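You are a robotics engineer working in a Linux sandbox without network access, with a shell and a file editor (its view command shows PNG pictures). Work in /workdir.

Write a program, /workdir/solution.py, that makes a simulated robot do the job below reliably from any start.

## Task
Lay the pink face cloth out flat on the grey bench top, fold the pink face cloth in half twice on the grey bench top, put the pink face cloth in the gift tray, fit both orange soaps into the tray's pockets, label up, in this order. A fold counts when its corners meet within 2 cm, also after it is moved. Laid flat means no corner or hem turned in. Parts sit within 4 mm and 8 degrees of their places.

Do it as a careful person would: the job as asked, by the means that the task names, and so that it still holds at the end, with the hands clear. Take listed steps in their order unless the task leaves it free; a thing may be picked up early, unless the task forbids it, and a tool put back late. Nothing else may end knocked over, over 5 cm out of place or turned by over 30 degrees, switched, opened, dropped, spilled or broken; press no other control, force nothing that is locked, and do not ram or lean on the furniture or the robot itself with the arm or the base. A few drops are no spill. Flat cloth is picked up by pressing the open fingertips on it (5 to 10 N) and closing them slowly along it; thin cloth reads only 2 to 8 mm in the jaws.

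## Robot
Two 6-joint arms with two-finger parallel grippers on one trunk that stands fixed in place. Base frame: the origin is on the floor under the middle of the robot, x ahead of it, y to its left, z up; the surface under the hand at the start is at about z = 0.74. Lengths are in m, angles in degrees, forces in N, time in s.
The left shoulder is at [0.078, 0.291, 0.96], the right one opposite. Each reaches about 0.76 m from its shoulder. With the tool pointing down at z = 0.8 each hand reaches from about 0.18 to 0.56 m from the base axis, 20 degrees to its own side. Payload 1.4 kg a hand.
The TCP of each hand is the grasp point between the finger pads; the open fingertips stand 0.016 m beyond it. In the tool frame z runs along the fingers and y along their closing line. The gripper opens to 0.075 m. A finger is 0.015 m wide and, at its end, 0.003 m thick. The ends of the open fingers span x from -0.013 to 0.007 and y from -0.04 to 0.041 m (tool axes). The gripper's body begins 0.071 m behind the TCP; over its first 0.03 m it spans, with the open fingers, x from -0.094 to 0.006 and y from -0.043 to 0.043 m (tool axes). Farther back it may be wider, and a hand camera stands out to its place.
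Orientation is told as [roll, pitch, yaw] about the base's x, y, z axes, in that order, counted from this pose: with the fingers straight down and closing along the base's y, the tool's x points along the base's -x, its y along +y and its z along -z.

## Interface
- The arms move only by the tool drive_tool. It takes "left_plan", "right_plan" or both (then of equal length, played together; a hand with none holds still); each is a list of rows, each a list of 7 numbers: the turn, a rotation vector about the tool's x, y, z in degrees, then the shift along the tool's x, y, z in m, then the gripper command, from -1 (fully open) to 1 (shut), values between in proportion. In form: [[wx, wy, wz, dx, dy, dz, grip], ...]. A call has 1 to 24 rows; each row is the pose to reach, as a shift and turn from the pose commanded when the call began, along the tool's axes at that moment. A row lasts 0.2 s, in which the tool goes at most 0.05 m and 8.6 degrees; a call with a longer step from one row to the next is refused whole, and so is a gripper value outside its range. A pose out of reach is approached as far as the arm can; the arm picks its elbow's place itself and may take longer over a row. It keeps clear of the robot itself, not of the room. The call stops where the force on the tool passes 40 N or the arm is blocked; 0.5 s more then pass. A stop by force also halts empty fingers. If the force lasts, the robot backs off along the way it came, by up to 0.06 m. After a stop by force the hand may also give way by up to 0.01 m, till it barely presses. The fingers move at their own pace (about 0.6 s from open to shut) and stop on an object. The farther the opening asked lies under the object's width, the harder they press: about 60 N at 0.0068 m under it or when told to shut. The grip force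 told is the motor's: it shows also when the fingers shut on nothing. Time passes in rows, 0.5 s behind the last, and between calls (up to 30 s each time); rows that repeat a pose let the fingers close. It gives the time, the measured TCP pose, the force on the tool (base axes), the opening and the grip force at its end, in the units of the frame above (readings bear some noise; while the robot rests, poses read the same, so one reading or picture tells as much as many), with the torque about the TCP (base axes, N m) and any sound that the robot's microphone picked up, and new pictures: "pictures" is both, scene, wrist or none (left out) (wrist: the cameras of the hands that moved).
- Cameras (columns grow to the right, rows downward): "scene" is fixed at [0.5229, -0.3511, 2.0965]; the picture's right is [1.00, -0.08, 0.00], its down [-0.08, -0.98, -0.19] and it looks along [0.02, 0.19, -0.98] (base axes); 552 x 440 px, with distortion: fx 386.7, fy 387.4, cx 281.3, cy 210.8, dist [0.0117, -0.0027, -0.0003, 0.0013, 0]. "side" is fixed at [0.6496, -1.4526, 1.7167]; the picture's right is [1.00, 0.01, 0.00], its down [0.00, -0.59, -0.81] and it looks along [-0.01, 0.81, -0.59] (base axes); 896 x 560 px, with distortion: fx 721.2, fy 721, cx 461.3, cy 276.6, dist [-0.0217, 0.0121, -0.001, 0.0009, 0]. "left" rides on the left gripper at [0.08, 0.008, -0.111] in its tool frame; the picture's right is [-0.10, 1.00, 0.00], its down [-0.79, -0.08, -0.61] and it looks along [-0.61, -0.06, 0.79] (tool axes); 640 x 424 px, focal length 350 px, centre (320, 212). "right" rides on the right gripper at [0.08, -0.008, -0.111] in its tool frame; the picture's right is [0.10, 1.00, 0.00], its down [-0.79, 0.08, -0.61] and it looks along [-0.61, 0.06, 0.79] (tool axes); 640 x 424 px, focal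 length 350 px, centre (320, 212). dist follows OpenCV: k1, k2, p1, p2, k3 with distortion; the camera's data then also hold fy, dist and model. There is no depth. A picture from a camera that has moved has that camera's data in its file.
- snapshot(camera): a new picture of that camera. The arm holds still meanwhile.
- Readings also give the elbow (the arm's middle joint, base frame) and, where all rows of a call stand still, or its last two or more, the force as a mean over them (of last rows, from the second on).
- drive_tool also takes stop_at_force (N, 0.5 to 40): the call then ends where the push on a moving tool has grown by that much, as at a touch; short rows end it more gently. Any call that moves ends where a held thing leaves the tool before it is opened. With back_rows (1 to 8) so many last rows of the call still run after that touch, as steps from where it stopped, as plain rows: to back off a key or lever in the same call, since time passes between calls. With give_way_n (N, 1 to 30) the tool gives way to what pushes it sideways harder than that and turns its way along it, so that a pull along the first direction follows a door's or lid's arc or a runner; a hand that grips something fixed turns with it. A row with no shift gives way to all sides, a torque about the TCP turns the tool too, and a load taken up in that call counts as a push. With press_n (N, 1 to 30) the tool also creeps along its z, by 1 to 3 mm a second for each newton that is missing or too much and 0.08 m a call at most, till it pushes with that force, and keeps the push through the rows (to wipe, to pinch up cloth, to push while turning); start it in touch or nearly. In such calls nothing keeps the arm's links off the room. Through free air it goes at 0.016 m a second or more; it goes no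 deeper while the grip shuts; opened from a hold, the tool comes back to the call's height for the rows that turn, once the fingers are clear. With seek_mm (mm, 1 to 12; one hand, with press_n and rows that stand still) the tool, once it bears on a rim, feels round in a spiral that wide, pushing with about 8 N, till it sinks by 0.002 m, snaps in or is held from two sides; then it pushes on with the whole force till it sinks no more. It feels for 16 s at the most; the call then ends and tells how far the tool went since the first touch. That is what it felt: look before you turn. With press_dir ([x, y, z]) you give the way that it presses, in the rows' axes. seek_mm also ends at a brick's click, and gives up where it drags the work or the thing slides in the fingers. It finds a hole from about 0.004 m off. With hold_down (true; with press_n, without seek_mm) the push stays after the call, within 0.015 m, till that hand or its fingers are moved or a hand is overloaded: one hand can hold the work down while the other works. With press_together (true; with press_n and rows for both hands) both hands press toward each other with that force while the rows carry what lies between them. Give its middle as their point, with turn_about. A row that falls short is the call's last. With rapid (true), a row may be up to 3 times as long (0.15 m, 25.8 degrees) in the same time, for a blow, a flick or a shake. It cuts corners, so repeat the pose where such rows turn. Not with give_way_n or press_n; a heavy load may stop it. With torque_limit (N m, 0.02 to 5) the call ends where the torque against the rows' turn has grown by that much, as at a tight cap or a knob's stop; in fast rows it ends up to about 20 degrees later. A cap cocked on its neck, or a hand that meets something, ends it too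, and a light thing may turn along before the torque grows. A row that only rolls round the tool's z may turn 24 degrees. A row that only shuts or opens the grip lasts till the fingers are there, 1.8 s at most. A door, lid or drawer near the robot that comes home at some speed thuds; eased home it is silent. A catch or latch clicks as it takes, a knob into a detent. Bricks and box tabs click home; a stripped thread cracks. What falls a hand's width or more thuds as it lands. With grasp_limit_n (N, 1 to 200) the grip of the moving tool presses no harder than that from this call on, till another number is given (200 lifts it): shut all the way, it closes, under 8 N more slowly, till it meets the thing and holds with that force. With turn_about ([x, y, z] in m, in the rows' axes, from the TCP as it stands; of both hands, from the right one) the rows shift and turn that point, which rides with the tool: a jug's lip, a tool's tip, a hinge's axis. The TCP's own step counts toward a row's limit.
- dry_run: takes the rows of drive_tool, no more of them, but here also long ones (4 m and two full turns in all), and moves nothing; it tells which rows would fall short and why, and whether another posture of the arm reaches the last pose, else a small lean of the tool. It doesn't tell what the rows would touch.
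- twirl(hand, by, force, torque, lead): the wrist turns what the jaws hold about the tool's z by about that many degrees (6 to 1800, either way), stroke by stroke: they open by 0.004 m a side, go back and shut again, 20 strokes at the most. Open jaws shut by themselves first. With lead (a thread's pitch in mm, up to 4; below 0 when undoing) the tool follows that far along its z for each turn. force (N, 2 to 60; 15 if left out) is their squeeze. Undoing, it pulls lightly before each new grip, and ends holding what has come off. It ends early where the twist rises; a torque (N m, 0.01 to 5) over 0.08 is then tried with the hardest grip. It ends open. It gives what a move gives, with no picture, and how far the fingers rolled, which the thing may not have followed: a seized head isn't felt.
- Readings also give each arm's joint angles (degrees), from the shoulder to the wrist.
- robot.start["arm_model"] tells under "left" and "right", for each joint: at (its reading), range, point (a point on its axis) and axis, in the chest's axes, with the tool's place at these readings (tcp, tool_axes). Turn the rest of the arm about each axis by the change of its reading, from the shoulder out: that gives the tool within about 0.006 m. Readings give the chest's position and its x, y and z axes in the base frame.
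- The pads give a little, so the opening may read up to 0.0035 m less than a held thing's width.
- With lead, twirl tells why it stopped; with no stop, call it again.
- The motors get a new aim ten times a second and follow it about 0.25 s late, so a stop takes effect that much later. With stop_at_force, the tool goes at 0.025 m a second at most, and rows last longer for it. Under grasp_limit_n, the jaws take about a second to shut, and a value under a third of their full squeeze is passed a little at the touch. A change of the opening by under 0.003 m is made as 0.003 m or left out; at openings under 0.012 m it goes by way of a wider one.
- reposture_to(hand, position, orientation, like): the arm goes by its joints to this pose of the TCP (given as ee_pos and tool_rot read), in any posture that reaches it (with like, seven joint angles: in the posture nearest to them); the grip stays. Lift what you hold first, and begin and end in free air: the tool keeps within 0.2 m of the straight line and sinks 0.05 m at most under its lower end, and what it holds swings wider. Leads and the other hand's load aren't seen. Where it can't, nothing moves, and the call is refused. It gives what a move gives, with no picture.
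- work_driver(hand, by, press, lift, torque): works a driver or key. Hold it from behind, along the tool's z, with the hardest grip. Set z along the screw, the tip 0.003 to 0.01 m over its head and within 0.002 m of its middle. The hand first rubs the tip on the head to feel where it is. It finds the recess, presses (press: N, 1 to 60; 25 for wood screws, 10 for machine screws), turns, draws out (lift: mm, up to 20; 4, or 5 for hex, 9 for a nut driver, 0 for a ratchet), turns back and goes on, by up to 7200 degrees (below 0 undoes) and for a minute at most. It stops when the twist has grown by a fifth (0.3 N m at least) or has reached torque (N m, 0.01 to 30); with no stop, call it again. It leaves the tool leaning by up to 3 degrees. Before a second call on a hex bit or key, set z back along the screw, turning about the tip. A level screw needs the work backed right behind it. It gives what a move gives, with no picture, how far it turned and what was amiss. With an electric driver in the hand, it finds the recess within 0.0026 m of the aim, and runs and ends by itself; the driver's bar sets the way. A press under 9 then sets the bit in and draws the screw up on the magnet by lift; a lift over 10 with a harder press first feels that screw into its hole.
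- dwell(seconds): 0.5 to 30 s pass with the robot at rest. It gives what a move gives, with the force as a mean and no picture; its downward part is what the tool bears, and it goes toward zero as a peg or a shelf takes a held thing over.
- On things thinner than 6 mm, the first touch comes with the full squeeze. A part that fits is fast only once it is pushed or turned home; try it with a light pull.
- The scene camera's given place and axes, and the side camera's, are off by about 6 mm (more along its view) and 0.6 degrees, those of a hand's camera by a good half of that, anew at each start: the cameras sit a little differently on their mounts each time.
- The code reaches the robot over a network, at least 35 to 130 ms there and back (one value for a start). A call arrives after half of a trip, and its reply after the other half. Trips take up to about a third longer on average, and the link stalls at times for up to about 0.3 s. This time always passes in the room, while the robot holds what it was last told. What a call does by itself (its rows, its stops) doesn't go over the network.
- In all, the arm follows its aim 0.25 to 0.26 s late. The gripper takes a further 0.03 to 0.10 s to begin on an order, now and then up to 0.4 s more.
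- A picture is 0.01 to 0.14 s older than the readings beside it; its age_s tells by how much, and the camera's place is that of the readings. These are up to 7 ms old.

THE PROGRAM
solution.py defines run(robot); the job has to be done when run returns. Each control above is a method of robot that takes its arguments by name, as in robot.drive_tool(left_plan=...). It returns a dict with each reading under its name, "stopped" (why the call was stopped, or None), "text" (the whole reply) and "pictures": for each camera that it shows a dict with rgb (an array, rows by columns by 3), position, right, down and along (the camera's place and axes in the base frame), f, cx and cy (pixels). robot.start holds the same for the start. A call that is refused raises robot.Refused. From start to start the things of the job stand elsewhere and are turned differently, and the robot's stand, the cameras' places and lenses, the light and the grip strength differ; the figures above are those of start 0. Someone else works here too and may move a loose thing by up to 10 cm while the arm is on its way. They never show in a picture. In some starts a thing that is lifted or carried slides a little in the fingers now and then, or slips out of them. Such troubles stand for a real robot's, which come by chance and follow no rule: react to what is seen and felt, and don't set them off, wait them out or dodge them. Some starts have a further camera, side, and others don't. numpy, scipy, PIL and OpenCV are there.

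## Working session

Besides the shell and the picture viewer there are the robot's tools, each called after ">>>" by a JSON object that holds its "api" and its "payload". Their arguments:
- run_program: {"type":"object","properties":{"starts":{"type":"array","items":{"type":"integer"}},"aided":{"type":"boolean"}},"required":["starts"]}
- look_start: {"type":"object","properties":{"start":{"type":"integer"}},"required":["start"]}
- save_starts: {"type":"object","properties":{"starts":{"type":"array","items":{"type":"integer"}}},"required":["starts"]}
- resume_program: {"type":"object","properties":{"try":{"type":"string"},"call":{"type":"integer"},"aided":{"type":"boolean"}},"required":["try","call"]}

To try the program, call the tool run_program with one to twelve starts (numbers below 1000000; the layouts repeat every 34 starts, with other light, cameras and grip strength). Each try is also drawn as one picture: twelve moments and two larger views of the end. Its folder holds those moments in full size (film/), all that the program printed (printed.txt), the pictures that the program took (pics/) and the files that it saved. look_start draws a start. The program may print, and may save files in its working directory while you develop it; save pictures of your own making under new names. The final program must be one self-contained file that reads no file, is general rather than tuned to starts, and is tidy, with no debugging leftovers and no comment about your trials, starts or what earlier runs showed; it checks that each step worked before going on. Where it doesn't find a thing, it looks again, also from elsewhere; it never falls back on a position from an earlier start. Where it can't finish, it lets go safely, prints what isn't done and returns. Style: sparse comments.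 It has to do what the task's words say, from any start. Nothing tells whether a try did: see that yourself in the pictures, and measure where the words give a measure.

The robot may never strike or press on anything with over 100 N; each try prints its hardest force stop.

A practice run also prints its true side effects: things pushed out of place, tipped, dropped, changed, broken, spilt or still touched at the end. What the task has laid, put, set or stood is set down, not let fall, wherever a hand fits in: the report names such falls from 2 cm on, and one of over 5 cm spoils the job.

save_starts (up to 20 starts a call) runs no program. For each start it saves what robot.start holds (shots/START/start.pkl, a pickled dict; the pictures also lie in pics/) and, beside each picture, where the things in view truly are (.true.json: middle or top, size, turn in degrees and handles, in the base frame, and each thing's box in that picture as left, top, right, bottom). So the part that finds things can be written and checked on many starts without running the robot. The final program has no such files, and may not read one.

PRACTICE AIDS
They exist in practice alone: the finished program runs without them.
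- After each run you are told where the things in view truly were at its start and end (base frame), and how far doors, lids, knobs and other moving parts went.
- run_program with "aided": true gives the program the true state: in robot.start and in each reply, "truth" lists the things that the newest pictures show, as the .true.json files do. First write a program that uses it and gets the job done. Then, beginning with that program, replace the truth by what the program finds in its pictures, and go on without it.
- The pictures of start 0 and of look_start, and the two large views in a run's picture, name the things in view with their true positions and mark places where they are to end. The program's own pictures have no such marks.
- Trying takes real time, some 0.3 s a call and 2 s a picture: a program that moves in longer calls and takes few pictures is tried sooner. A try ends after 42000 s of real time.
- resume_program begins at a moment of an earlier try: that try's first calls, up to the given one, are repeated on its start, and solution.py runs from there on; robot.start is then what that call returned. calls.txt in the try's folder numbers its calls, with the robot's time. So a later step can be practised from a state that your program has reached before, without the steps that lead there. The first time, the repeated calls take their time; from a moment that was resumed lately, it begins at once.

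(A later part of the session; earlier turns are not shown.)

```bash
cd /workdir && sed -n 420,745p src/e_cloth.py
```

```text
        for _ in range(40):
            if outline.is_flat() and self.near_corners(outline):
                return outline
            if outline.area > best + 0.002:
                best, idle = outline.area, idle * (not best)
            if idle > 5 or self.touches_tray(outline):
                moves, best, idle = [(self.shake_out,)], 0.0, -1
            else:
                moves = list(itertools.islice(self.moves(outline), stuck // 2 + 1))
            move, *details = moves[stuck // 2 % len(moves)]
            before, outline = outline, self.attempt(move, outline, *details)
            stuck, idle = stuck + 1 if outline.is_like(before) else 0, idle + 1
        raise Failed('the cloth does not lie flat')

    # Folding

    def frame_of(self, outline, ahead=None):
        """The outline's corners, near left, near right, far right, far left, and its axes."""
        quad = outline.quad()
        quad = np.roll(quad, -int(np.argmin((quad + np.roll(quad, -1, 0)) @ (self.ahead if ahead is None else ahead))), 0)
        return quad, unit(quad[2] + quad[3] - quad[0] - quad[1]), unit(quad[0] + quad[3] - quad[1] - quad[2])

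    def steady(self, hand, *poses, least=-12):
        """Orientations of one pitch for the fingertips at places (xy, yaw, roll), or None."""
        for pitch in sorted(range(least, 45, 2), key=abs):
            turns = [tool(yaw, pitch, roll) for _, yaw, roll in poses]
            places = [xy + self.shift[hand] for xy, *_ in poses]
            if all(reaches(hand, over(xy + k * unit(xy - base_of(hand)[:2]), z, R), R)
                   for xy, R in zip(places, turns) for k, z in ((-0.006, -0.02), (0.012, 0), (0.012, 0.04))):
                return turns
        return None

    def near_corners(self, outline):
        """The pinches for the first fold, if the flat cloth lies well for it."""
        quad, u, v = self.frame_of(outline)
        if norm((quad[0] + quad[1]) / 2 - self.near) > 0.07 or u @ self.ahead < 0.95:
            return None
        spots = {}
        for hand, corner in zip(HANDS, quad):
            s = SIGN[hand]
            at, yaw = corner - s * 0.022 * v + 0.036 * u, bearing(-s * v)
            turns = self.steady(hand, (at - 0.019 * u, yaw, s * 5), (corner - s * 0.022 * v + 0.13 * u, yaw, 0), least=14)
            if not turns:
                return None
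            spots[hand] = Spot(at, corner, turns[1], u, 0.003)
        return spots

    def unroll(self, pins, level, width, rock=0.0, sweep=0.0, draw=0.0):
        """Undo a pinch: one finger pins the layers down while the other lets their edge out.

        The pinning finger leaves by a `sweep` over the edge, which lays it down if it still stands.
        """
        def stop(spot, w, z, out):
            xy, *rest = spot.stop(w, z, rock * w)
            return xy + (draw * np.clip((w - 0.014) / 0.035, 0, 1) - out * sweep) * spot.inward, *rest

        def stops(*steps):
            return {h: [stop(s, w, self.floor[h] + level + z, out) for w, z, out in steps] for h, s in pins.items()}

        widths = np.linspace(0.014, width, math.ceil((width - 0.014) / 0.009) + 1)
        self.carry(stops(*[(w, 0, 0) for w in widths]), hold=1)
        dev_phase(self, 'open', len(pins) % 2 + 1)  #DEV
        self.carry(stops((width, 0.009, 0), (width, 0.018, 0.1), (width, 0.025, 0.8), (width, 0.047, 1)))
        dev_phase(self, 'swept', len(pins) % 2 + 1)  #DEV

    def spans(self, hands, way, layers):
        """The length of the fold's lower part as each hand sees it, or None."""
        spans = []
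        for hand in hands:
            out = left_of(way) * SIGN[hand]
            heights = self.lift[hand] + self.floor[hand] + np.array([0.001 + 0.004 * layers, 0.011 * layers])
            spans.append(span_of(self.rig.hand_view(hand), tips(*self.rig.pose(hand))[:2], way, out, heights))
        log('  SPAN', [s and round(1000 * s, 1) for s in spans], 0)  #DEV
        return None if None in spans else np.array(spans)

    def lay_on(self, shape, marks, ends, turns, way, layers, stages):
        """Bring held edges down on `ends` by sight, steeply so that nothing slides, and let them unroll.

        Each stage is (stops, search, trust, spans, gains). The cameras look along the hem and judge that
        distance poorly, so it counts only by a share. The crease is steered to `spans` from the far edge.
        The gains are for its place, for its slant, and for taking back what earlier stages have pulled.
        """
        rig, start, side, ends, pulled = self.rig, dict(self.shift), left_of(way), dict(ends), 0.0

        def approach(*stops, **options):
            return self.carry({h: [(xy - x * way, self.floor[h] + z) for x, z in stops] for h, xy in ends.items()},
                              turns, 0.015, hold=1, **options)

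        for stops, search, trust, wanted, gains in stages:
            if not approach(*stops):
                break
            if search < 0.03:
                rig.settle(list(ends), 0.002, 2)
            rig.stay(list(ends), pictures='wrist')
            before = dict(self.shift)
            for hand in ends:
                self.sight(hand, shape, marks[hand], 0.022, search, self.floor[hand] + EDGE[layers] + 0.001)
            seen = np.array([self.shift[h] - start[h] for h in ends])
            # Where the lower layer has swung round, the upper one unrolls aslant.
            swing = (seen[0] - seen[1]) @ way + 0.021 if len(seen) > 1 else 0.0
            aside = trust * np.clip(seen.mean(0) @ side + 0.22 * swing, -0.025, 0.025)
            log('  ASIDE', round(1000 * swing), (seen @ side * 1000).round(), round(1000 * aside))  #DEV
            for hand, change in zip(ends, seen):
                self.shift[hand] = self.shift[hand] + (aside - change @ side) * side
            spans = self.spans(ends, way, layers) if wanted else None
            if spans is not None and abs(spans - wanted).max() < 0.025:
                lag, moved = spans - wanted, np.mean([self.shift[h] - before[h] for h in ends], 0) @ way
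                pull = gains[0] * lag.mean() - moved - gains[2] * pulled
                slant, pulled = gains[1] * np.clip(lag[0] - lag[-1], -0.01, 0.01), pulled + pull
                ends = {h: xy + (pull + SIGN[h] * slant) * way - 0.3 * slant * side for h, xy in ends.items()}
            dev_track('lay', self, *VAR['uv'])  #DEV
        else:
            level = 0.003 + 0.005 * layers
            pins = {h: Spot(xy - 0.003 * way, None, tool(yaw_of(turns[h]), pitch_of(turns[h])), -way)
                    for h, xy in ends.items()}
            if approach((0.005, 0.018 + 0.008 * layers), (0, 0.004 + 0.008 * layers)):
                dev_phase(self, 'low', layers)  #DEV
                self.carry({h: [(*s.stop(0.006, self.floor[h] + level)[:2], None, s.R)] for h, s in pins.items()},
                           None, 0.008, hold=1)
                dev_phase(self, 'pin', layers)  #DEV
                self.unroll(pins, level, 0.04 + 0.006 * layers, -0.3, 0.03 * (layers == 1))
        self.shift = start

    def first_fold(self, outline):
        """Lift the near hem till the rest has slid closer, then lay it on the far hem."""
        log('FOLD1')  #DEV
        quad, u, v = self.frame_of(outline)
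        dev_order(quad); VAR['uv'] = u, v  #DEV
        spots = self.near_corners(outline)
        if not self.pinch(quad, spots, 0.048, exact=True):
            return
        slid, ends = quad - 0.115 * u, {}
        marks, turns = dict(zip(HANDS, slid[:1:-1])), {h: s.R for h, s in spots.items()}
        for hand, spot in spots.items():
            grip = spot.at - spot.mark
            short = grip @ u + 0.0035 + 0.004 * SIGN[hand]
            # The upper layer is set off to the right, as the inner layers creep out in the second fold.
            ends[hand] = marks[hand] - short * u + (grip @ v - 0.015) * v
            log('BITE', hand, round(1000 * grip @ u), round(1000 * grip @ v), self.rig.width(hand))  #DEV
        if self.carry({h: [(s.at + 0.003 * u, 0.03), (s.at - 0.04 * u, 0.145)] for h, s in spots.items()}, turns):
            self.lay_on(slid, marks, ends, turns, u, 1,
                        [([(0.101, 0.085), (0.091, 0.06)], 0.06, 0.4, None, None),
                         ([(0.062, 0.075), (0.04, 0.068)], 0.04, 0.9, (0.1285, 0.1385), (1.3, 0.25, 0)),
                         ([(0.04, 0.068)], 0.03, 0.95, (0.128, 0.1365), (1.2, 0.25, 0)),
                         ([(0.022, 0.055), (0.015, 0.044)], 0.02, 0.95, (0.123, 0.1285), (0.6, 0.5, 0)),
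                         ([(0.012, 0.04)], 0.02, 0.95, (0.1225, 0.1275), (1.3, 0.25, 0.42))])

    def drift(self, quad, u, v, R):
        """How much farther ahead the left hand finds the first crease at its right end than at its left one."""
        ahead = []
        for corner, inward in ((quad[1], v), (quad[0], -v)):
            spot = Spot(corner + 0.04 * inward + 0.035 * u, corner + 0.035 * inward, R)
            if not self.hover(quad, {'left': spot}, 0.053, 4, 0.03):
                return 0.0
            ahead.append(self.shift['left'] @ u)
        log('DRIFT', round(1000 * (ahead[0] - ahead[1]), 1))  #DEV
        return np.clip(ahead[0] - ahead[1], -0.012, 0.012)

    def second_fold(self, outline, least):
        """Lay the strip's left end on its right one, if the jaws hold a thickness of at `least` that."""
        log('FOLD2')  #DEV
        rig, hand, bite, inset = self.rig, 'left', 0.039, 0.05
        quad, u, v = self.frame_of(outline)
        VAR['uv'] = u, v  #DEV
        left, right = unit(quad[0] - quad[3]), unit(quad[1] - quad[2])
        edge, end = quad[3] + inset * left, quad[2] + inset * right
        turns = self.steady(hand, (edge, bearing(u), 0), (end + bite * v, bearing(u), 0), least=0)
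        if not turns:
            return self.slide(quad, self.place(0.09, 0))
        spot = Spot(edge - bite * v, quad[3] + 0.5 * inset * left, turns[0], -v, 0.006)
        drift = self.drift(quad, u, v, turns[0])
        if not self.pinch(quad, {hand: spot}, bite + 0.014, 2, True, push=8.0):
            return
        # The hand keeps its distance from the first crease.
        crease = unit(quad[0] - quad[1])
        end = spot.at + ((end + edge - 2 * spot.at) @ v + 0.004) * crease + (0.55 * drift + 0.001) * u
        rise = [(spot.at + f * (end - spot.at), z) for f, z in ((0.3, 0.085), (0.45, 0.095))]
        if (self.carry({hand: [(spot.at - 0.004 * v, 0.025, None, spot.stop(0, 0)[3])]}) and rig.width(hand) > least
                and self.carry({hand: rise}, {hand: turns[0]}) and rig.width(hand) > least):
            self.lay_on(quad, {hand: quad[2]}, {hand: end}, {hand: turns[1]}, -v, 2,
                        [([(0.062, 0.096)], 0.06, 0.2, None, None),
                         ([(0.042, 0.088), (0.022, 0.07)], 0.04, 0.2, (0.136,), (0.9, 0, 0)),
                         ([(0.011, 0.053)], 0.02, 0.2, (0.132,), (1.0, 0, 0))])
        else:
            log('NOTE thin', rig.width(hand))  #DEV
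            # The lower layer is slipping out: draw the end back taut and let it settle.
            self.carry({hand: [(spot.at + 0.008 * v, 0.04, None, turns[0])]})
            self.carry({hand: [(spot.at + 0.02 * v, 0.04, 0.04), (spot.at + 0.035 * v, 0.05, 0.06)]},
                       {hand: turns[0]}, 0.008)

    # Stowing

    def slide(self, quad, to):
        """Press the open fingers on the folded cloth and shift it as a whole."""
        log('SLIDE', quad.mean(0), to)  #DEV
        at = quad.mean(0)
        for hand in sorted(HANDS, key=lambda h: norm(at - base_of(h)[:2])):
            yaw = bearing(at - base_of(hand)[:2])
            turns = self.steady(hand, (at, yaw, 0), (to, yaw, 0))
            if turns:
                break
        else:
            raise Failed('the folded cloth is out of reach')
        turn = {hand: turns[0]}
        if (self.hover(quad, {hand: Spot(at, at, turns[0])}, 0.056, 4, 0.07)
                and self.carry({hand: [(at, 0.012)]}, turn, 0.01)
                and self.carry({hand: [(at, 0.009)]}, turn, push=5.0, hold=1)):
            self.carry({hand: [(to, 0.009)]}, turn, 0.01, push=5.0, hold=1)

    def in_tray(self, points):
        return (points - self.tray[0][:2]) @ self.tray[1][:2, :2]

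    def overhang(self, points):
        """How far the points reach beyond the tray's bed."""
        return abs(self.in_tray(points) - BED[:2]).max() - HALF_BED

    def stow_plan(self, at, inward, off):
        """How best to pinch the packet at a place and land it: (orientation, turn in the tray), or None."""
        hand, plans, yaw = 'right', [], bearing(inward) - 90
        poses = (at - 0.025 * inward, yaw, 8), (at, yaw, 40)
        for turn in (0, 90, 180, 270):
            end, trail = landing(self.tray, turn, off)
            azimuth, final = bearing(end - base_of(hand)[:2]), bearing(trail) - 90
            if abs(wrap(final - azimuth)) < 100:
                both = self.steady(hand, *poses, (end, final, 35), (end + 0.06 * trail, final, 40),
                                   (end - 0.025 * trail, final, 10), least=-4)
                turns = both or self.steady(hand, *poses, least=-4)
                if turns:
                    pitch = pitch_of(turns[0])
                    plans.append((abs(pitch) + 50 * (not both) + 0.1 * abs(wrap(final - yaw)), tool(yaw, pitch), turn))
        log('  plans', [(round(c), round(pitch_of(R)), t) for c, R, t in plans])  #DEV
        return min(plans, key=lambda p: p[0])[1:] if plans else None

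    def stow(self, outline, least):
        """Scoop the packet up beside its open corner and draw it down into the tray."""
        log('STOW')  #DEV
        rig, hand, bite = self.rig, 'right', 0.054
        quad, u, v = self.frame_of(outline, self.spine)
        at, axes = quad[1] + 0.02 * unit(quad[0] - quad[1]) + bite * u, np.array([u, v])
        plan = self.stow_plan(at, u, axes @ (at - quad.mean(0)))
        if not plan:
            return self.slide(quad, self.place(0.06, -0.07))
        R, turn = plan
        spot = Spot(at, quad[1] + 0.02 * v, R, u, 0.012)

        def goal(tray):
            end, trail = landing(tray, turn, axes @ (spot.at - quad.mean(0)))
            return Spot(end, None, rz(math.radians(bearing(trail) - bearing(u))) @ R, trail, 0.008, spot.trim)

        def down(*stops, **options):
            return self.carry({hand: [(end.at + x * end.inward + y * left_of(end.inward),
                                       self.floor[hand] + BED_LEVEL + z, None,
                                       end.stop(0, 0, 0.004 * (z > 0.03))[3]) for x, y, z in stops]}, **options)

        # The tray is sighted by the hand that is to land the packet, while its view is still free.
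        end = goal(self.tray)
        above = self.paths({hand: [((end.at + points_of(self.tray, BED)[:2]) / 2, 0.13)]}, {hand: end.R})
        rig.travel({hand: above[hand][0][:2]}, 0.06, hold=1, pictures='wrist')
        shift = np.r_[self.shift[hand], 0]
        seen = sight_tray(rig.hand_view(hand), (self.tray[0] + shift, self.tray[1]), 0.8)
        log('  tray', None if seen is None else (seen[0] - self.tray[0] - shift) * 1000, DBG); DBG.clear()  #DEV
        if not self.pinch(quad, {hand: spot}, bite + 0.018, 4, True, 8.0):
            return
        rig.stay([hand], pictures='wrist'); dev_state('held', u, v)  #DEV
        if rig.width(hand) < least:
            log('NOTE thin', rig.width(hand))  #DEV
            return self.unroll({hand: spot}, 0.013, bite + 0.012)
        end = goal(self.tray if seen is None else (seen[0] - np.r_[self.shift[hand], 0], seen[1]))
        if not (self.carry({hand: [(spot.at + x * u, z) for x, z in ((0.005, 0.045), (0.025, 0.095), (0.03, 0.18))]},
                           {hand: spot.stop(0, 0)[3]})
                and down(DESCENT[0], step=0.025, hold=1)):
            return
        now = find_tray(rig.fixed_view(), 0.5)
        log('  tray now', None if now is None else (now[0] - self.tray[0]) * 1000, DBG); DBG.clear()  #DEV
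        if now is not None and norm(now[0] - self.tray[0]) > 0.03:
            anew = goal((now[0], now[1]))
            if norm(anew.at - end.at) > 0.025:
                log('NOTE tray moved', anew.at - end.at)  #DEV
                end = anew
                down(DESCENT[0], step=0.025, hold=1)
        if down(*DESCENT[1:-2], step=0.012) and down(*DESCENT[-2:], step=0.01, hold=1):
            self.spine = end.inward
            rig.stay([hand], pictures='wrist'); dev_state('down', self.spine, left_of(self.spine))  #DEV
            self.unroll({hand: end}, 0.013 + BED_LEVEL, bite + 0.012)
            rig.stay([hand], pictures='wrist')  #DEV
            VAR['landed'] = end, self.tray if seen is None else (seen[0] - np.r_[self.shift[hand], 0], seen[1])  #DEV

    # The whole

    def fold(self, outline):
        """Fold the flat cloth twice."""
        outline = self.attempt(self.first_fold, outline)
        dev_state('fold1', *VAR['uv'])  #DEV
        for least in (0.0058, 0.0058, 0.0058, 0.003, 0.003):
            if not outline.is_folded(1, 0.5):
                break
            self.spine = left_of(self.frame_of(outline)[1])
            outline = self.attempt(self.second_fold, outline, least)
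            dev_state('fold2', self.spine, left_of(self.spine))  #DEV
        return outline

    def put_in(self, outline):
        """Stow the packet as long as it lies folded on the bench."""
        for least in (0.007, 0.007, 0.007, 0.005, 0.005):
            if not outline.is_folded(0.5, 0.5) or self.touches_tray(outline):
                break
            outline = self.attempt(self.stow, outline, least)
            dev_state('stow', self.spine, left_of(self.spine)); dev_tray(self, outline)  #DEV
        return outline

    def touches_tray(self, outline):
        return (abs(self.in_tray(outline.points)) < TRAY[:2] - 0.004).all(1).any()

    def finish(self):
        """Spread, fold and stow the cloth, beginning anew whenever it comes undone."""
        outline = self.look()
        for rounds in range(8):
            outline = self.spread(outline, rounds and outline.area < 0.56 * CLOTH ** 2)
            outline = self.put_in(self.fold(outline))
            if outline.is_folded(0.5, 0.5) and self.overhang(outline.points) < 0.012:
                return
        raise Failed('the cloth does not lie folded in the tray')
```

```bash
cd /workdir && cat src/a_base.py src/c_rig.py
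```

```text
"""Spread a face cloth, fold it twice, lay it in the gift tray and seat two soaps."""
import itertools
import math
import re

import cv2
import numpy as np
from scipy.optimize import least_squares
from scipy.spatial.transform import Rotation as Rot

BENCH = 0.74
TIP = 0.016
SPAN = 0.075
CLOTH = 0.265
SIGN = {'left': 1.0, 'right': -1.0}
HANDS = tuple(SIGN)
UP = np.array([0.0, 0.0, 1.0])
DOWN = np.diag([-1.0, 1.0, -1.0])


class Failed(Exception):
    """A step that did not work."""


# ---------------------------------------------------------------- geometry

def norm(v):
    return float(np.linalg.norm(v))


def unit(v):
    return np.asarray(v, float) / max(norm(v), 1e-9)


def bearing(v):
    return math.degrees(math.atan2(v[1], v[0]))


def heading(a):
    return np.array([math.cos(math.radians(a)), math.sin(math.radians(a))])


def left_of(v):
    return np.array([-v[1], v[0]])


def wrap(a, period=360):
    return (a + period / 2) % period - period / 2


def rx(a):
    c, s = math.cos(a), math.sin(a)
    return np.array([[1, 0, 0], [0, c, -s], [0, s, c]])


def ry(a):
    c, s = math.cos(a), math.sin(a)
    return np.array([[c, 0, s], [0, 1, 0], [-s, 0, c]])


def rz(a):
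    c, s = math.cos(a), math.sin(a)
    return np.array([[c, -s, 0], [s, c, 0], [0, 0, 1]])


def turn_of(vector):
    return cv2.Rodrigues(np.asarray(vector, float))[0]


def turn_between(a, b):
    return Rot.from_matrix(a.T @ b).as_rotvec()


def tool(yaw, pitch=0.0, roll=0.0):
    """Fingers down and closing across `yaw`; pitch points them along it, roll to its left."""
    return rz(math.radians(yaw)) @ rx(math.radians(roll)) @ ry(-math.radians(pitch)) @ DOWN


def over(xy, height, R):
    """TCP position that has the fingertips `height` above the bench at xy."""
    return np.array([xy[0], xy[1], BENCH + height]) - TIP * R[:, 2]


def tips(p, R):
    return p + TIP * R[:, 2]


# ---------------------------------------------------------------- arm model

UPPER, FORE, WRIST, BEND = 0.264, 0.2522, 0.0737, math.radians(13.76)
HAND = np.array([0.044, 0.0, 0.1666])
LIMITS = np.radians([[-144, 169], [-84, 114], [38, 171], [-82, 82], [7, 173], [-112, 112]])
STIFFNESS = np.array([80.0, 80.0, 80.0, 10.0, 10.0, 10.0])
FRICTION = np.radians([0.3, 1.2, 0.9, 0.65, 0.4, 0.55])
# Spheres round the gripper, the wrist and the camera: tool x, y, z and radius.
BULK = np.array([[0, 0.03, 0, 0.012], [0, -0.03, 0, 0.012], [-0.02, 0.04, -0.09, 0.022],
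                 [-0.02, -0.04, -0.09, 0.022], [-0.06, 0, -0.095, 0.045],
                 [-0.044, 0, -0.1666, 0.069], [0.09, 0, -0.111, 0.02]])
PLATFORM = np.array([0.175, 0.41, 0.865])


def base_of(hand):
    return np.array([0.06, 0.3 * SIGN[hand], 0.96])


def forward(hand, q):
    """TCP position, orientation and position Jacobian at joint angles q."""
    s = SIGN[hand]
    A = rz(-s * q[0])

    def link(a):
        return A[:, 0] * math.sin(a) + UP * math.cos(a)

    shoulder = base_of(hand) + 0.02 * A[:, 0]
    elbow = shoulder + UPPER * link(q[1])
    knuckle = elbow + FORE * link(q[1] + q[2] - BEND)
    pitch = q[1] + q[2] + q[3]
    wrist = knuckle + WRIST * link(pitch)
    B = A @ ry(pitch - math.pi)
    C = B @ rx(s * (q[4] - math.pi / 2))
    R = C @ rz(s * q[5]) @ DOWN
    p = wrist + R @ HAND
    axes = np.array([-s * UP, A[:, 1], A[:, 1], A[:, 1], s * B[:, 0], s * C[:, 2]])
    points = np.array([base_of(hand), shoulder, elbow, knuckle, wrist, wrist])
    return p, R, np.cross(axes, p - points).T


def inverse(hand, p, R):
    s = SIGN[hand]
    w = p - R @ HAND - base_of(hand)
    azimuth = math.atan2(w[1], w[0])
    M = rz(-azimuth) @ R @ DOWN
    pitch = math.atan2(M[0, 2], M[2, 2]) + math.pi
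    x = math.hypot(w[0], w[1]) - 0.02 - WRIST * math.sin(pitch)
    z = w[2] - WRIST * math.cos(pitch)
    k = (x * x + z * z - UPPER ** 2 - FORE ** 2) / (2 * UPPER * FORE)
    if abs(k) > 1:
        return None
    bend = math.acos(k)
    lift = math.atan2(x, z) - math.atan2(FORE * math.sin(bend), UPPER + FORE * k)
    side = math.asin(-max(-1.0, min(1.0, M[1, 2])))
    return np.array([-s * azimuth, lift, bend + BEND, pitch - lift - bend - BEND,
                     s * side + math.pi / 2, s * math.atan2(M[1, 0], M[1, 1])])


def reaches(hand, p, R):
    q = inverse(hand, p, R)
    if q is None or (q < LIMITS[:, 0]).any() or (q > LIMITS[:, 1]).any():
        return False
    centres = p + BULK[:, :3] @ R.T
    beyond = np.maximum(np.c_[centres[:, 0], abs(centres[:, 1]), centres[:, 2]] - PLATFORM, 0)
    post = np.linalg.norm(centres[:, :2] - base_of(hand)[:2], axis=1) - 0.06
    return bool((np.minimum(np.linalg.norm(beyond, axis=1), post) > BULK[:, 3]).all())


def gap_between(a, b):
    """Free room between two grippers at poses a and b."""
    ca, cb = a[0] + BULK[:, :3] @ a[1].T, b[0] + BULK[:, :3] @ b[1].T
    return float((np.linalg.norm(ca[:, None] - cb, axis=2) - BULK[:, 3, None] - BULK[:, 3]).min())


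def leaning(hand, xy, height, R):
    """The pose nearest to R with the fingertips at a place, leaning as far as the reach needs."""
    out = unit(np.asarray(xy) - base_of(hand)[:2])
    axis = np.array([out[1], -out[0], 0])
    for twist in (0, 10, -10, 20, -20, 35, -35):
        for tilt in [*range(0, 76, 2), *range(-2, -30, -2)]:
            Q = turn_of(axis * math.radians(tilt)) @ rz(math.radians(twist)) @ R
            if reaches(hand, over(xy, height, Q), Q):
                return over(xy, height, Q), Q
    raise Failed(f'the {hand} hand cannot reach [{xy[0]:.2f}, {xy[1]:.2f}]')


def grasps(hand, xy, wanted, slack=0):
    """Ways to set the fingertips down at xy, near one of the (yaw, roll) wanted: (cost, orientation)."""
    found = []
    margin = 0.012 * unit(np.asarray(xy) - base_of(hand)[:2])
    for rank, (yaw, roll) in enumerate(wanted):
        for off in range(-slack, slack + 1, 10 if slack > 20 else 5):
            for pitch in range(-32, 37, 4):
                R = tool(yaw + off, pitch, roll)
                if all(reaches(hand, over(xy + k * margin, z, R), R) for k, z in ((-0.5, -0.02), (1, 0), (1, 0.04))):
                    found.append((abs(off) + 0.7 * abs(pitch) + 12 * rank, R))
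    return sorted(found, key=lambda f: f[0])


def across(direction):
    """Both ways of closing the fingers across a direction."""
    return [(bearing(direction), 0), (bearing(direction) + 180, 0)]


def along(inward, lean):
    """Both ways of closing the fingers along a direction, pointing into it by `lean`."""
    return [(bearing(inward) - 90, lean), (bearing(inward) + 90, -lean)]


def yaw_of(R):
    return bearing(R[:, 1]) - 90


def pitch_of(R):
    return math.degrees(math.asin(R[:2, 2] @ heading(yaw_of(R))))


# ---------------------------------------------------------------- motion

class Arm:
    """What one arm was told, what it is meant to do, and how it lags."""

    def __init__(self, pose, width):
        self.sent = self.goal = pose
        self.width = width
        self.adrift = False
        self.side = np.zeros(6)
        self.lead = np.array([-FRICTION, FRICTION])
        self.mounts = []
        self.grey = None


class Rig:
    """Moves the hands through absolute poses, leading each joint by its friction."""

    def __init__(self, robot):
        self.robot = robot
        self.reply = robot.start
        self.scene = None, None
        self.has_side = 'side' in self.reply.get('pictures', {})
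        self.arms = {h: Arm(self.pose(h), 0.0 if self.squeeze(h) > 3 else self.width(h)) for h in HANDS}
        for hand in HANDS:
            if hand in self.reply.get('pictures', {}):
                self.hand_view(hand)

    def pose(self, hand):
        R = Rot.from_euler('xyz', self.reply[hand + '_tool_rot'], degrees=True).as_matrix() @ DOWN
        return np.array(self.reply[hand + '_ee_pos'], float), R

    def width(self, hand):
        return self.reply[hand + '_width']

    def squeeze(self, hand):
        return self.reply[hand + '_finger_force']

    def aims(self, hand, poses, push):
        arm = self.arms[hand]
        before, aims = inverse(hand, *arm.goal), []
        for p, R, width in poses:
            q = inverse(hand, p, R)
            if q is not None and before is not None:
                arm.side = np.clip(arm.side + (q - before) / math.radians(0.25), -1, 1)
                lead = arm.lead.mean(0) + arm.side * (arm.lead[1] - arm.lead[0]) / 2
                if push:
                    lead = lead - push * forward(hand, q)[2][2] / STIFFNESS
                p, R, _ = forward(hand, q + lead)
            aims.append((p, R, width))
            before = q
        return aims

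    @staticmethod
    def subdivide(starts, paths, step, degrees):
        rows, now = {h: [] for h in paths}, dict(starts)
        for stops in zip(*paths.values()):
            legs, count = {}, 1
            for hand, stop in zip(paths, stops):
                p0, R0, w0 = now[hand]
                now[hand] = p, R, w = [old if new is None else new for old, new in zip(now[hand], stop)]
                legs[hand] = p0, R0, w0, p - p0, turn_between(R0, R), w - w0
                count = max(count, math.ceil(norm(p - p0) / step - 1e-6),
                            math.ceil(math.degrees(norm(legs[hand][4])) / degrees - 1e-6))
            for hand, (p0, R0, w0, dp, dr, dw) in legs.items():
                rows[hand] += [(p0 + f * dp, R0 @ turn_of(f * dr), w0 + f * dw)
                               for f in np.arange(1, count + 1) / count]
        return rows

    def plans(self, rows):
        plans = {}
        for hand, poses in rows.items():
            (p0, R0), before = self.arms[hand].sent, np.zeros(3)
            plan = plans[hand + '_plan'] = []
            for p, R, width in poses:
                turn = np.degrees(turn_between(R0, R))
                before = min((turn, turn - 360 * unit(turn)), key=lambda t: norm(t - before))
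                plan.append(np.r_[before, R0.T @ (p - p0), np.clip(round(1 - 2 * width / SPAN, 4), -1, 1)].tolist())
        return plans

    def feasible(self, rows):
        sparse = {h: r[::-math.ceil(len(r) / 24)][::-1] for h, r in rows.items()}
        text = self.robot.dry_run(**self.plans(sparse))['text']
        if 'fall short' in text: log('  | DRY', text[:200])  #DEV
        return 'fall short' not in text

    def move(self, paths, step=0.03, push=0.0, hold=0, check=False, pictures=None, **options):
        """Play paths of (position, orientation, opening), None keeping a value; True if not cut short."""
        arms = {h: self.arms[h] for h in paths}
        sides = {h: a.side for h, a in arms.items()}
        pace = 3 if options.get('rapid') else 1
        poses = self.subdivide({h: (*a.goal, a.width) for h, a in arms.items()}, paths, step, 7.5 * pace)
        aims = {h: self.aims(h, poses[h], push) for h in arms}
        rows = self.subdivide({h: (*a.sent, a.width) for h, a in arms.items()}, aims, 0.049 * pace, 8.4 * pace)
        if check and not self.feasible(rows):
            for hand, arm in arms.items():
                arm.side = sides[hand]
            return False
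        rows = {h: r + r[-1:] * hold for h, r in rows.items()}
        left = len(next(iter(rows.values())))
        while left:
            done = min(left, 24)
            extra = {'pictures': pictures} if pictures and done == left else {}
            self.reply = self.robot.drive_tool(**self.plans({h: r[:done] for h, r in rows.items()}),
                                               **options, **extra)
            dev_reply(self.reply)  #DEV
            short = re.findall(r'out of reach.*?row (\d+).*?short by ([\d.]+) m', self.reply['text'])
            if short:
                done = min(int(row) for row, _ in short)
            for hand, arm in arms.items():
                *arm.sent, arm.width = rows[hand][done - 1]
                arm.adrift |= bool(short)
            if self.reply['stopped'] or any(float(by) > 0.003 for _, by in short):
                for hand, arm in arms.items():
                    arm.goal, arm.side = self.pose(hand), np.zeros(6)
                    if self.reply['stopped']:
                        arm.sent = arm.goal
                return False
            rows, left = {h: r[done:] for h, r in rows.items()}, left - done
        for hand, arm in arms.items():
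            arm.goal = poses[hand][-1][:2]
        return True

    def stay(self, hands, rows=1, **options):
        return self.move({h: [(None, None, None)] * rows for h in hands}, **options)

    def grip(self, hands, width, **options):
        return self.move({h: [(None, None, width)] for h in hands}, **options)

    def travel(self, goals, width=None, then=None, **options):
        """Go to poses through free air along the joints' own arcs, and on through `then`."""
        paths = {}
        for hand, goal in goals.items():
            q0, q1 = inverse(hand, *self.arms[hand].goal), inverse(hand, *goal)
            paths[hand] = [(*goal, width)] if q0 is None else (q0, q1)
        count = 1
        for hand, ends in paths.items():
            if len(ends) == 2:
                (p0, R0), (p1, R1) = self.arms[hand].goal, goals[hand]
                count = max(count, math.ceil(norm(p1 - p0) / 0.037),
                            math.ceil(math.degrees(norm(turn_between(R0, R1))) / 7))
        for hand, ends in paths.items():
            if len(ends) == 2:
                floor = min(self.arms[hand].goal[0][2], goals[hand][0][2])
                steps = [forward(hand, ends[0] + (ends[1] - ends[0]) * k / count)[:2] for k in range(1, count + 1)]
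                paths[hand] = [(np.r_[p[:2], max(p[2], floor)], R, width) for p, R in steps]
            else:
                paths[hand] = ends * count
            paths[hand] += then[hand] if then else []
        return self.move(paths, step=0.044, check=True, **options)

    def settle(self, hands, within=0.002, tries=3, **options):
        """Work off what the joints' friction has left of the error."""
        for _ in range(tries):
            astray = []
            for hand in hands:
                arm, now = self.arms[hand], self.pose(hand)
                if norm(now[0] - arm.goal[0]) < within and norm(turn_between(now[1], arm.goal[1])) < 0.02:
                    continue
                wanted, reached = inverse(hand, *arm.goal), inverse(hand, *now)
                if wanted is None or reached is None:
                    continue
                astray.append(hand)
                for j, error in enumerate(wanted - reached):
                    if abs(error) > math.radians(0.07):
                        if abs(arm.side[j]) > 0.9:
                            arm.lead[int(arm.side[j] > 0), j] += 0.9 * error
                        arm.side[j] = math.copysign(1, error)
                arm.lead = np.clip(arm.lead, np.array([-FRICTION, FRICTION]) - 0.025,
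                                   np.array([-FRICTION, FRICTION]) + 0.025)
            if not astray:
                break
            self.stay(hands, 2, **options)

    def rise(self, hands, height, width=None):
        """Straight up until the fingertips are that high."""
        paths = {}
        for hand in hands:
            p, R = self.arms[hand].goal
            end = tips(p, R)
            if end[2] < BENCH + height - 0.002:
                paths[hand] = [(*leaning(hand, end[:2], height, R), width)]
        return self.move(paths) if paths else True

    def park(self, hands=HANDS):
        """Out of the way at the sides, with open fingers."""
        goals = {}
        for hand in hands:
            R = tool(55 * SIGN[hand])
            goal = over((0.21, 0.53 * SIGN[hand]), 0.17, R), R
            if norm(self.arms[hand].goal[0] - goal[0]) > 0.01:
                goals[hand] = goal
        self.rise(goals, 0.1)
        if goals and not self.travel(goals, SPAN):
            for hand in goals:
                self.arms[hand].adrift = True
        for hand, (p, R) in goals.items():
            arm = self.arms[hand]
            if arm.adrift:
                rpy = Rot.from_matrix(R @ DOWN).as_euler('xyz', degrees=True)
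                try:
                    self.reply = self.robot.reposture_to(hand=hand, position=p.tolist(), orientation=rpy.tolist())
                except self.robot.Refused:
                    continue
                dev_show(self, hand, 'reposture')  #DEV
                arm.sent = arm.goal = self.pose(hand) if self.reply['stopped'] else (p, R)
                arm.side, arm.adrift = np.zeros(6), False

    def hand_view(self, hand):
        """The hand camera's picture in the last reply, placed by the fingertips that it shows."""
        if hand not in self.reply.get('pictures', {}):
            self.stay([hand], pictures='wrist')
        arm, view = self.arms[hand], View(self.reply['pictures'][hand])
        p, R = self.pose(hand)
        if self.width(hand) > 0.035 and self.squeeze(hand) < 2:
            error = view.mount_error(p, R, self.width(hand))
            if error is not None:
                arm.mounts.append(error)
        if arm.mounts:
            view.at = view.at + R @ np.median(arm.mounts, 0)
        view.hide_gripper(p, R, self.width(hand))
        view.balance()
        return view

    def fixed_view(self, camera='scene'):
        reply = self.robot.snapshot(camera=camera)
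        dev_reply(reply)  #DEV
        view = View(reply['pictures'][camera])
        ahead = [[0.3, -0.3, BENCH], [0.75, -0.3, BENCH], [0.75, 0.35, BENCH], [0.3, 0.35, BENCH]]
        region = cv2.fillConvexPoly(np.zeros_like(view.seen), view.pixels(ahead).astype(np.int32), 1)
        view.balance(region > 0)
        return view

    def outlooks(self):
        """Views of the bench: the scene camera's first, then those from elsewhere."""
        self.park()
        if self.scene[0] is not self.reply:
            self.scene = self.reply, self.fixed_view()
        yield self.scene[1]
        yield self.fixed_view()
        if self.has_side:
            yield self.fixed_view('side')
        for y in (0.25, 0.0):
            for hand in HANDS:
                R = tool(0, 55)
                if self.travel({hand: leaning(hand, (0.4, y * SIGN[hand]), 0.4, R)}, hold=1, pictures='wrist'):
                    view = self.hand_view(hand)
                    self.park()
                    yield view

    def search(self, finder, what):
        for view in self.outlooks():
            found = finder(view)
            if found:
                return found
        raise Failed(f'{what} is not to be seen')
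```

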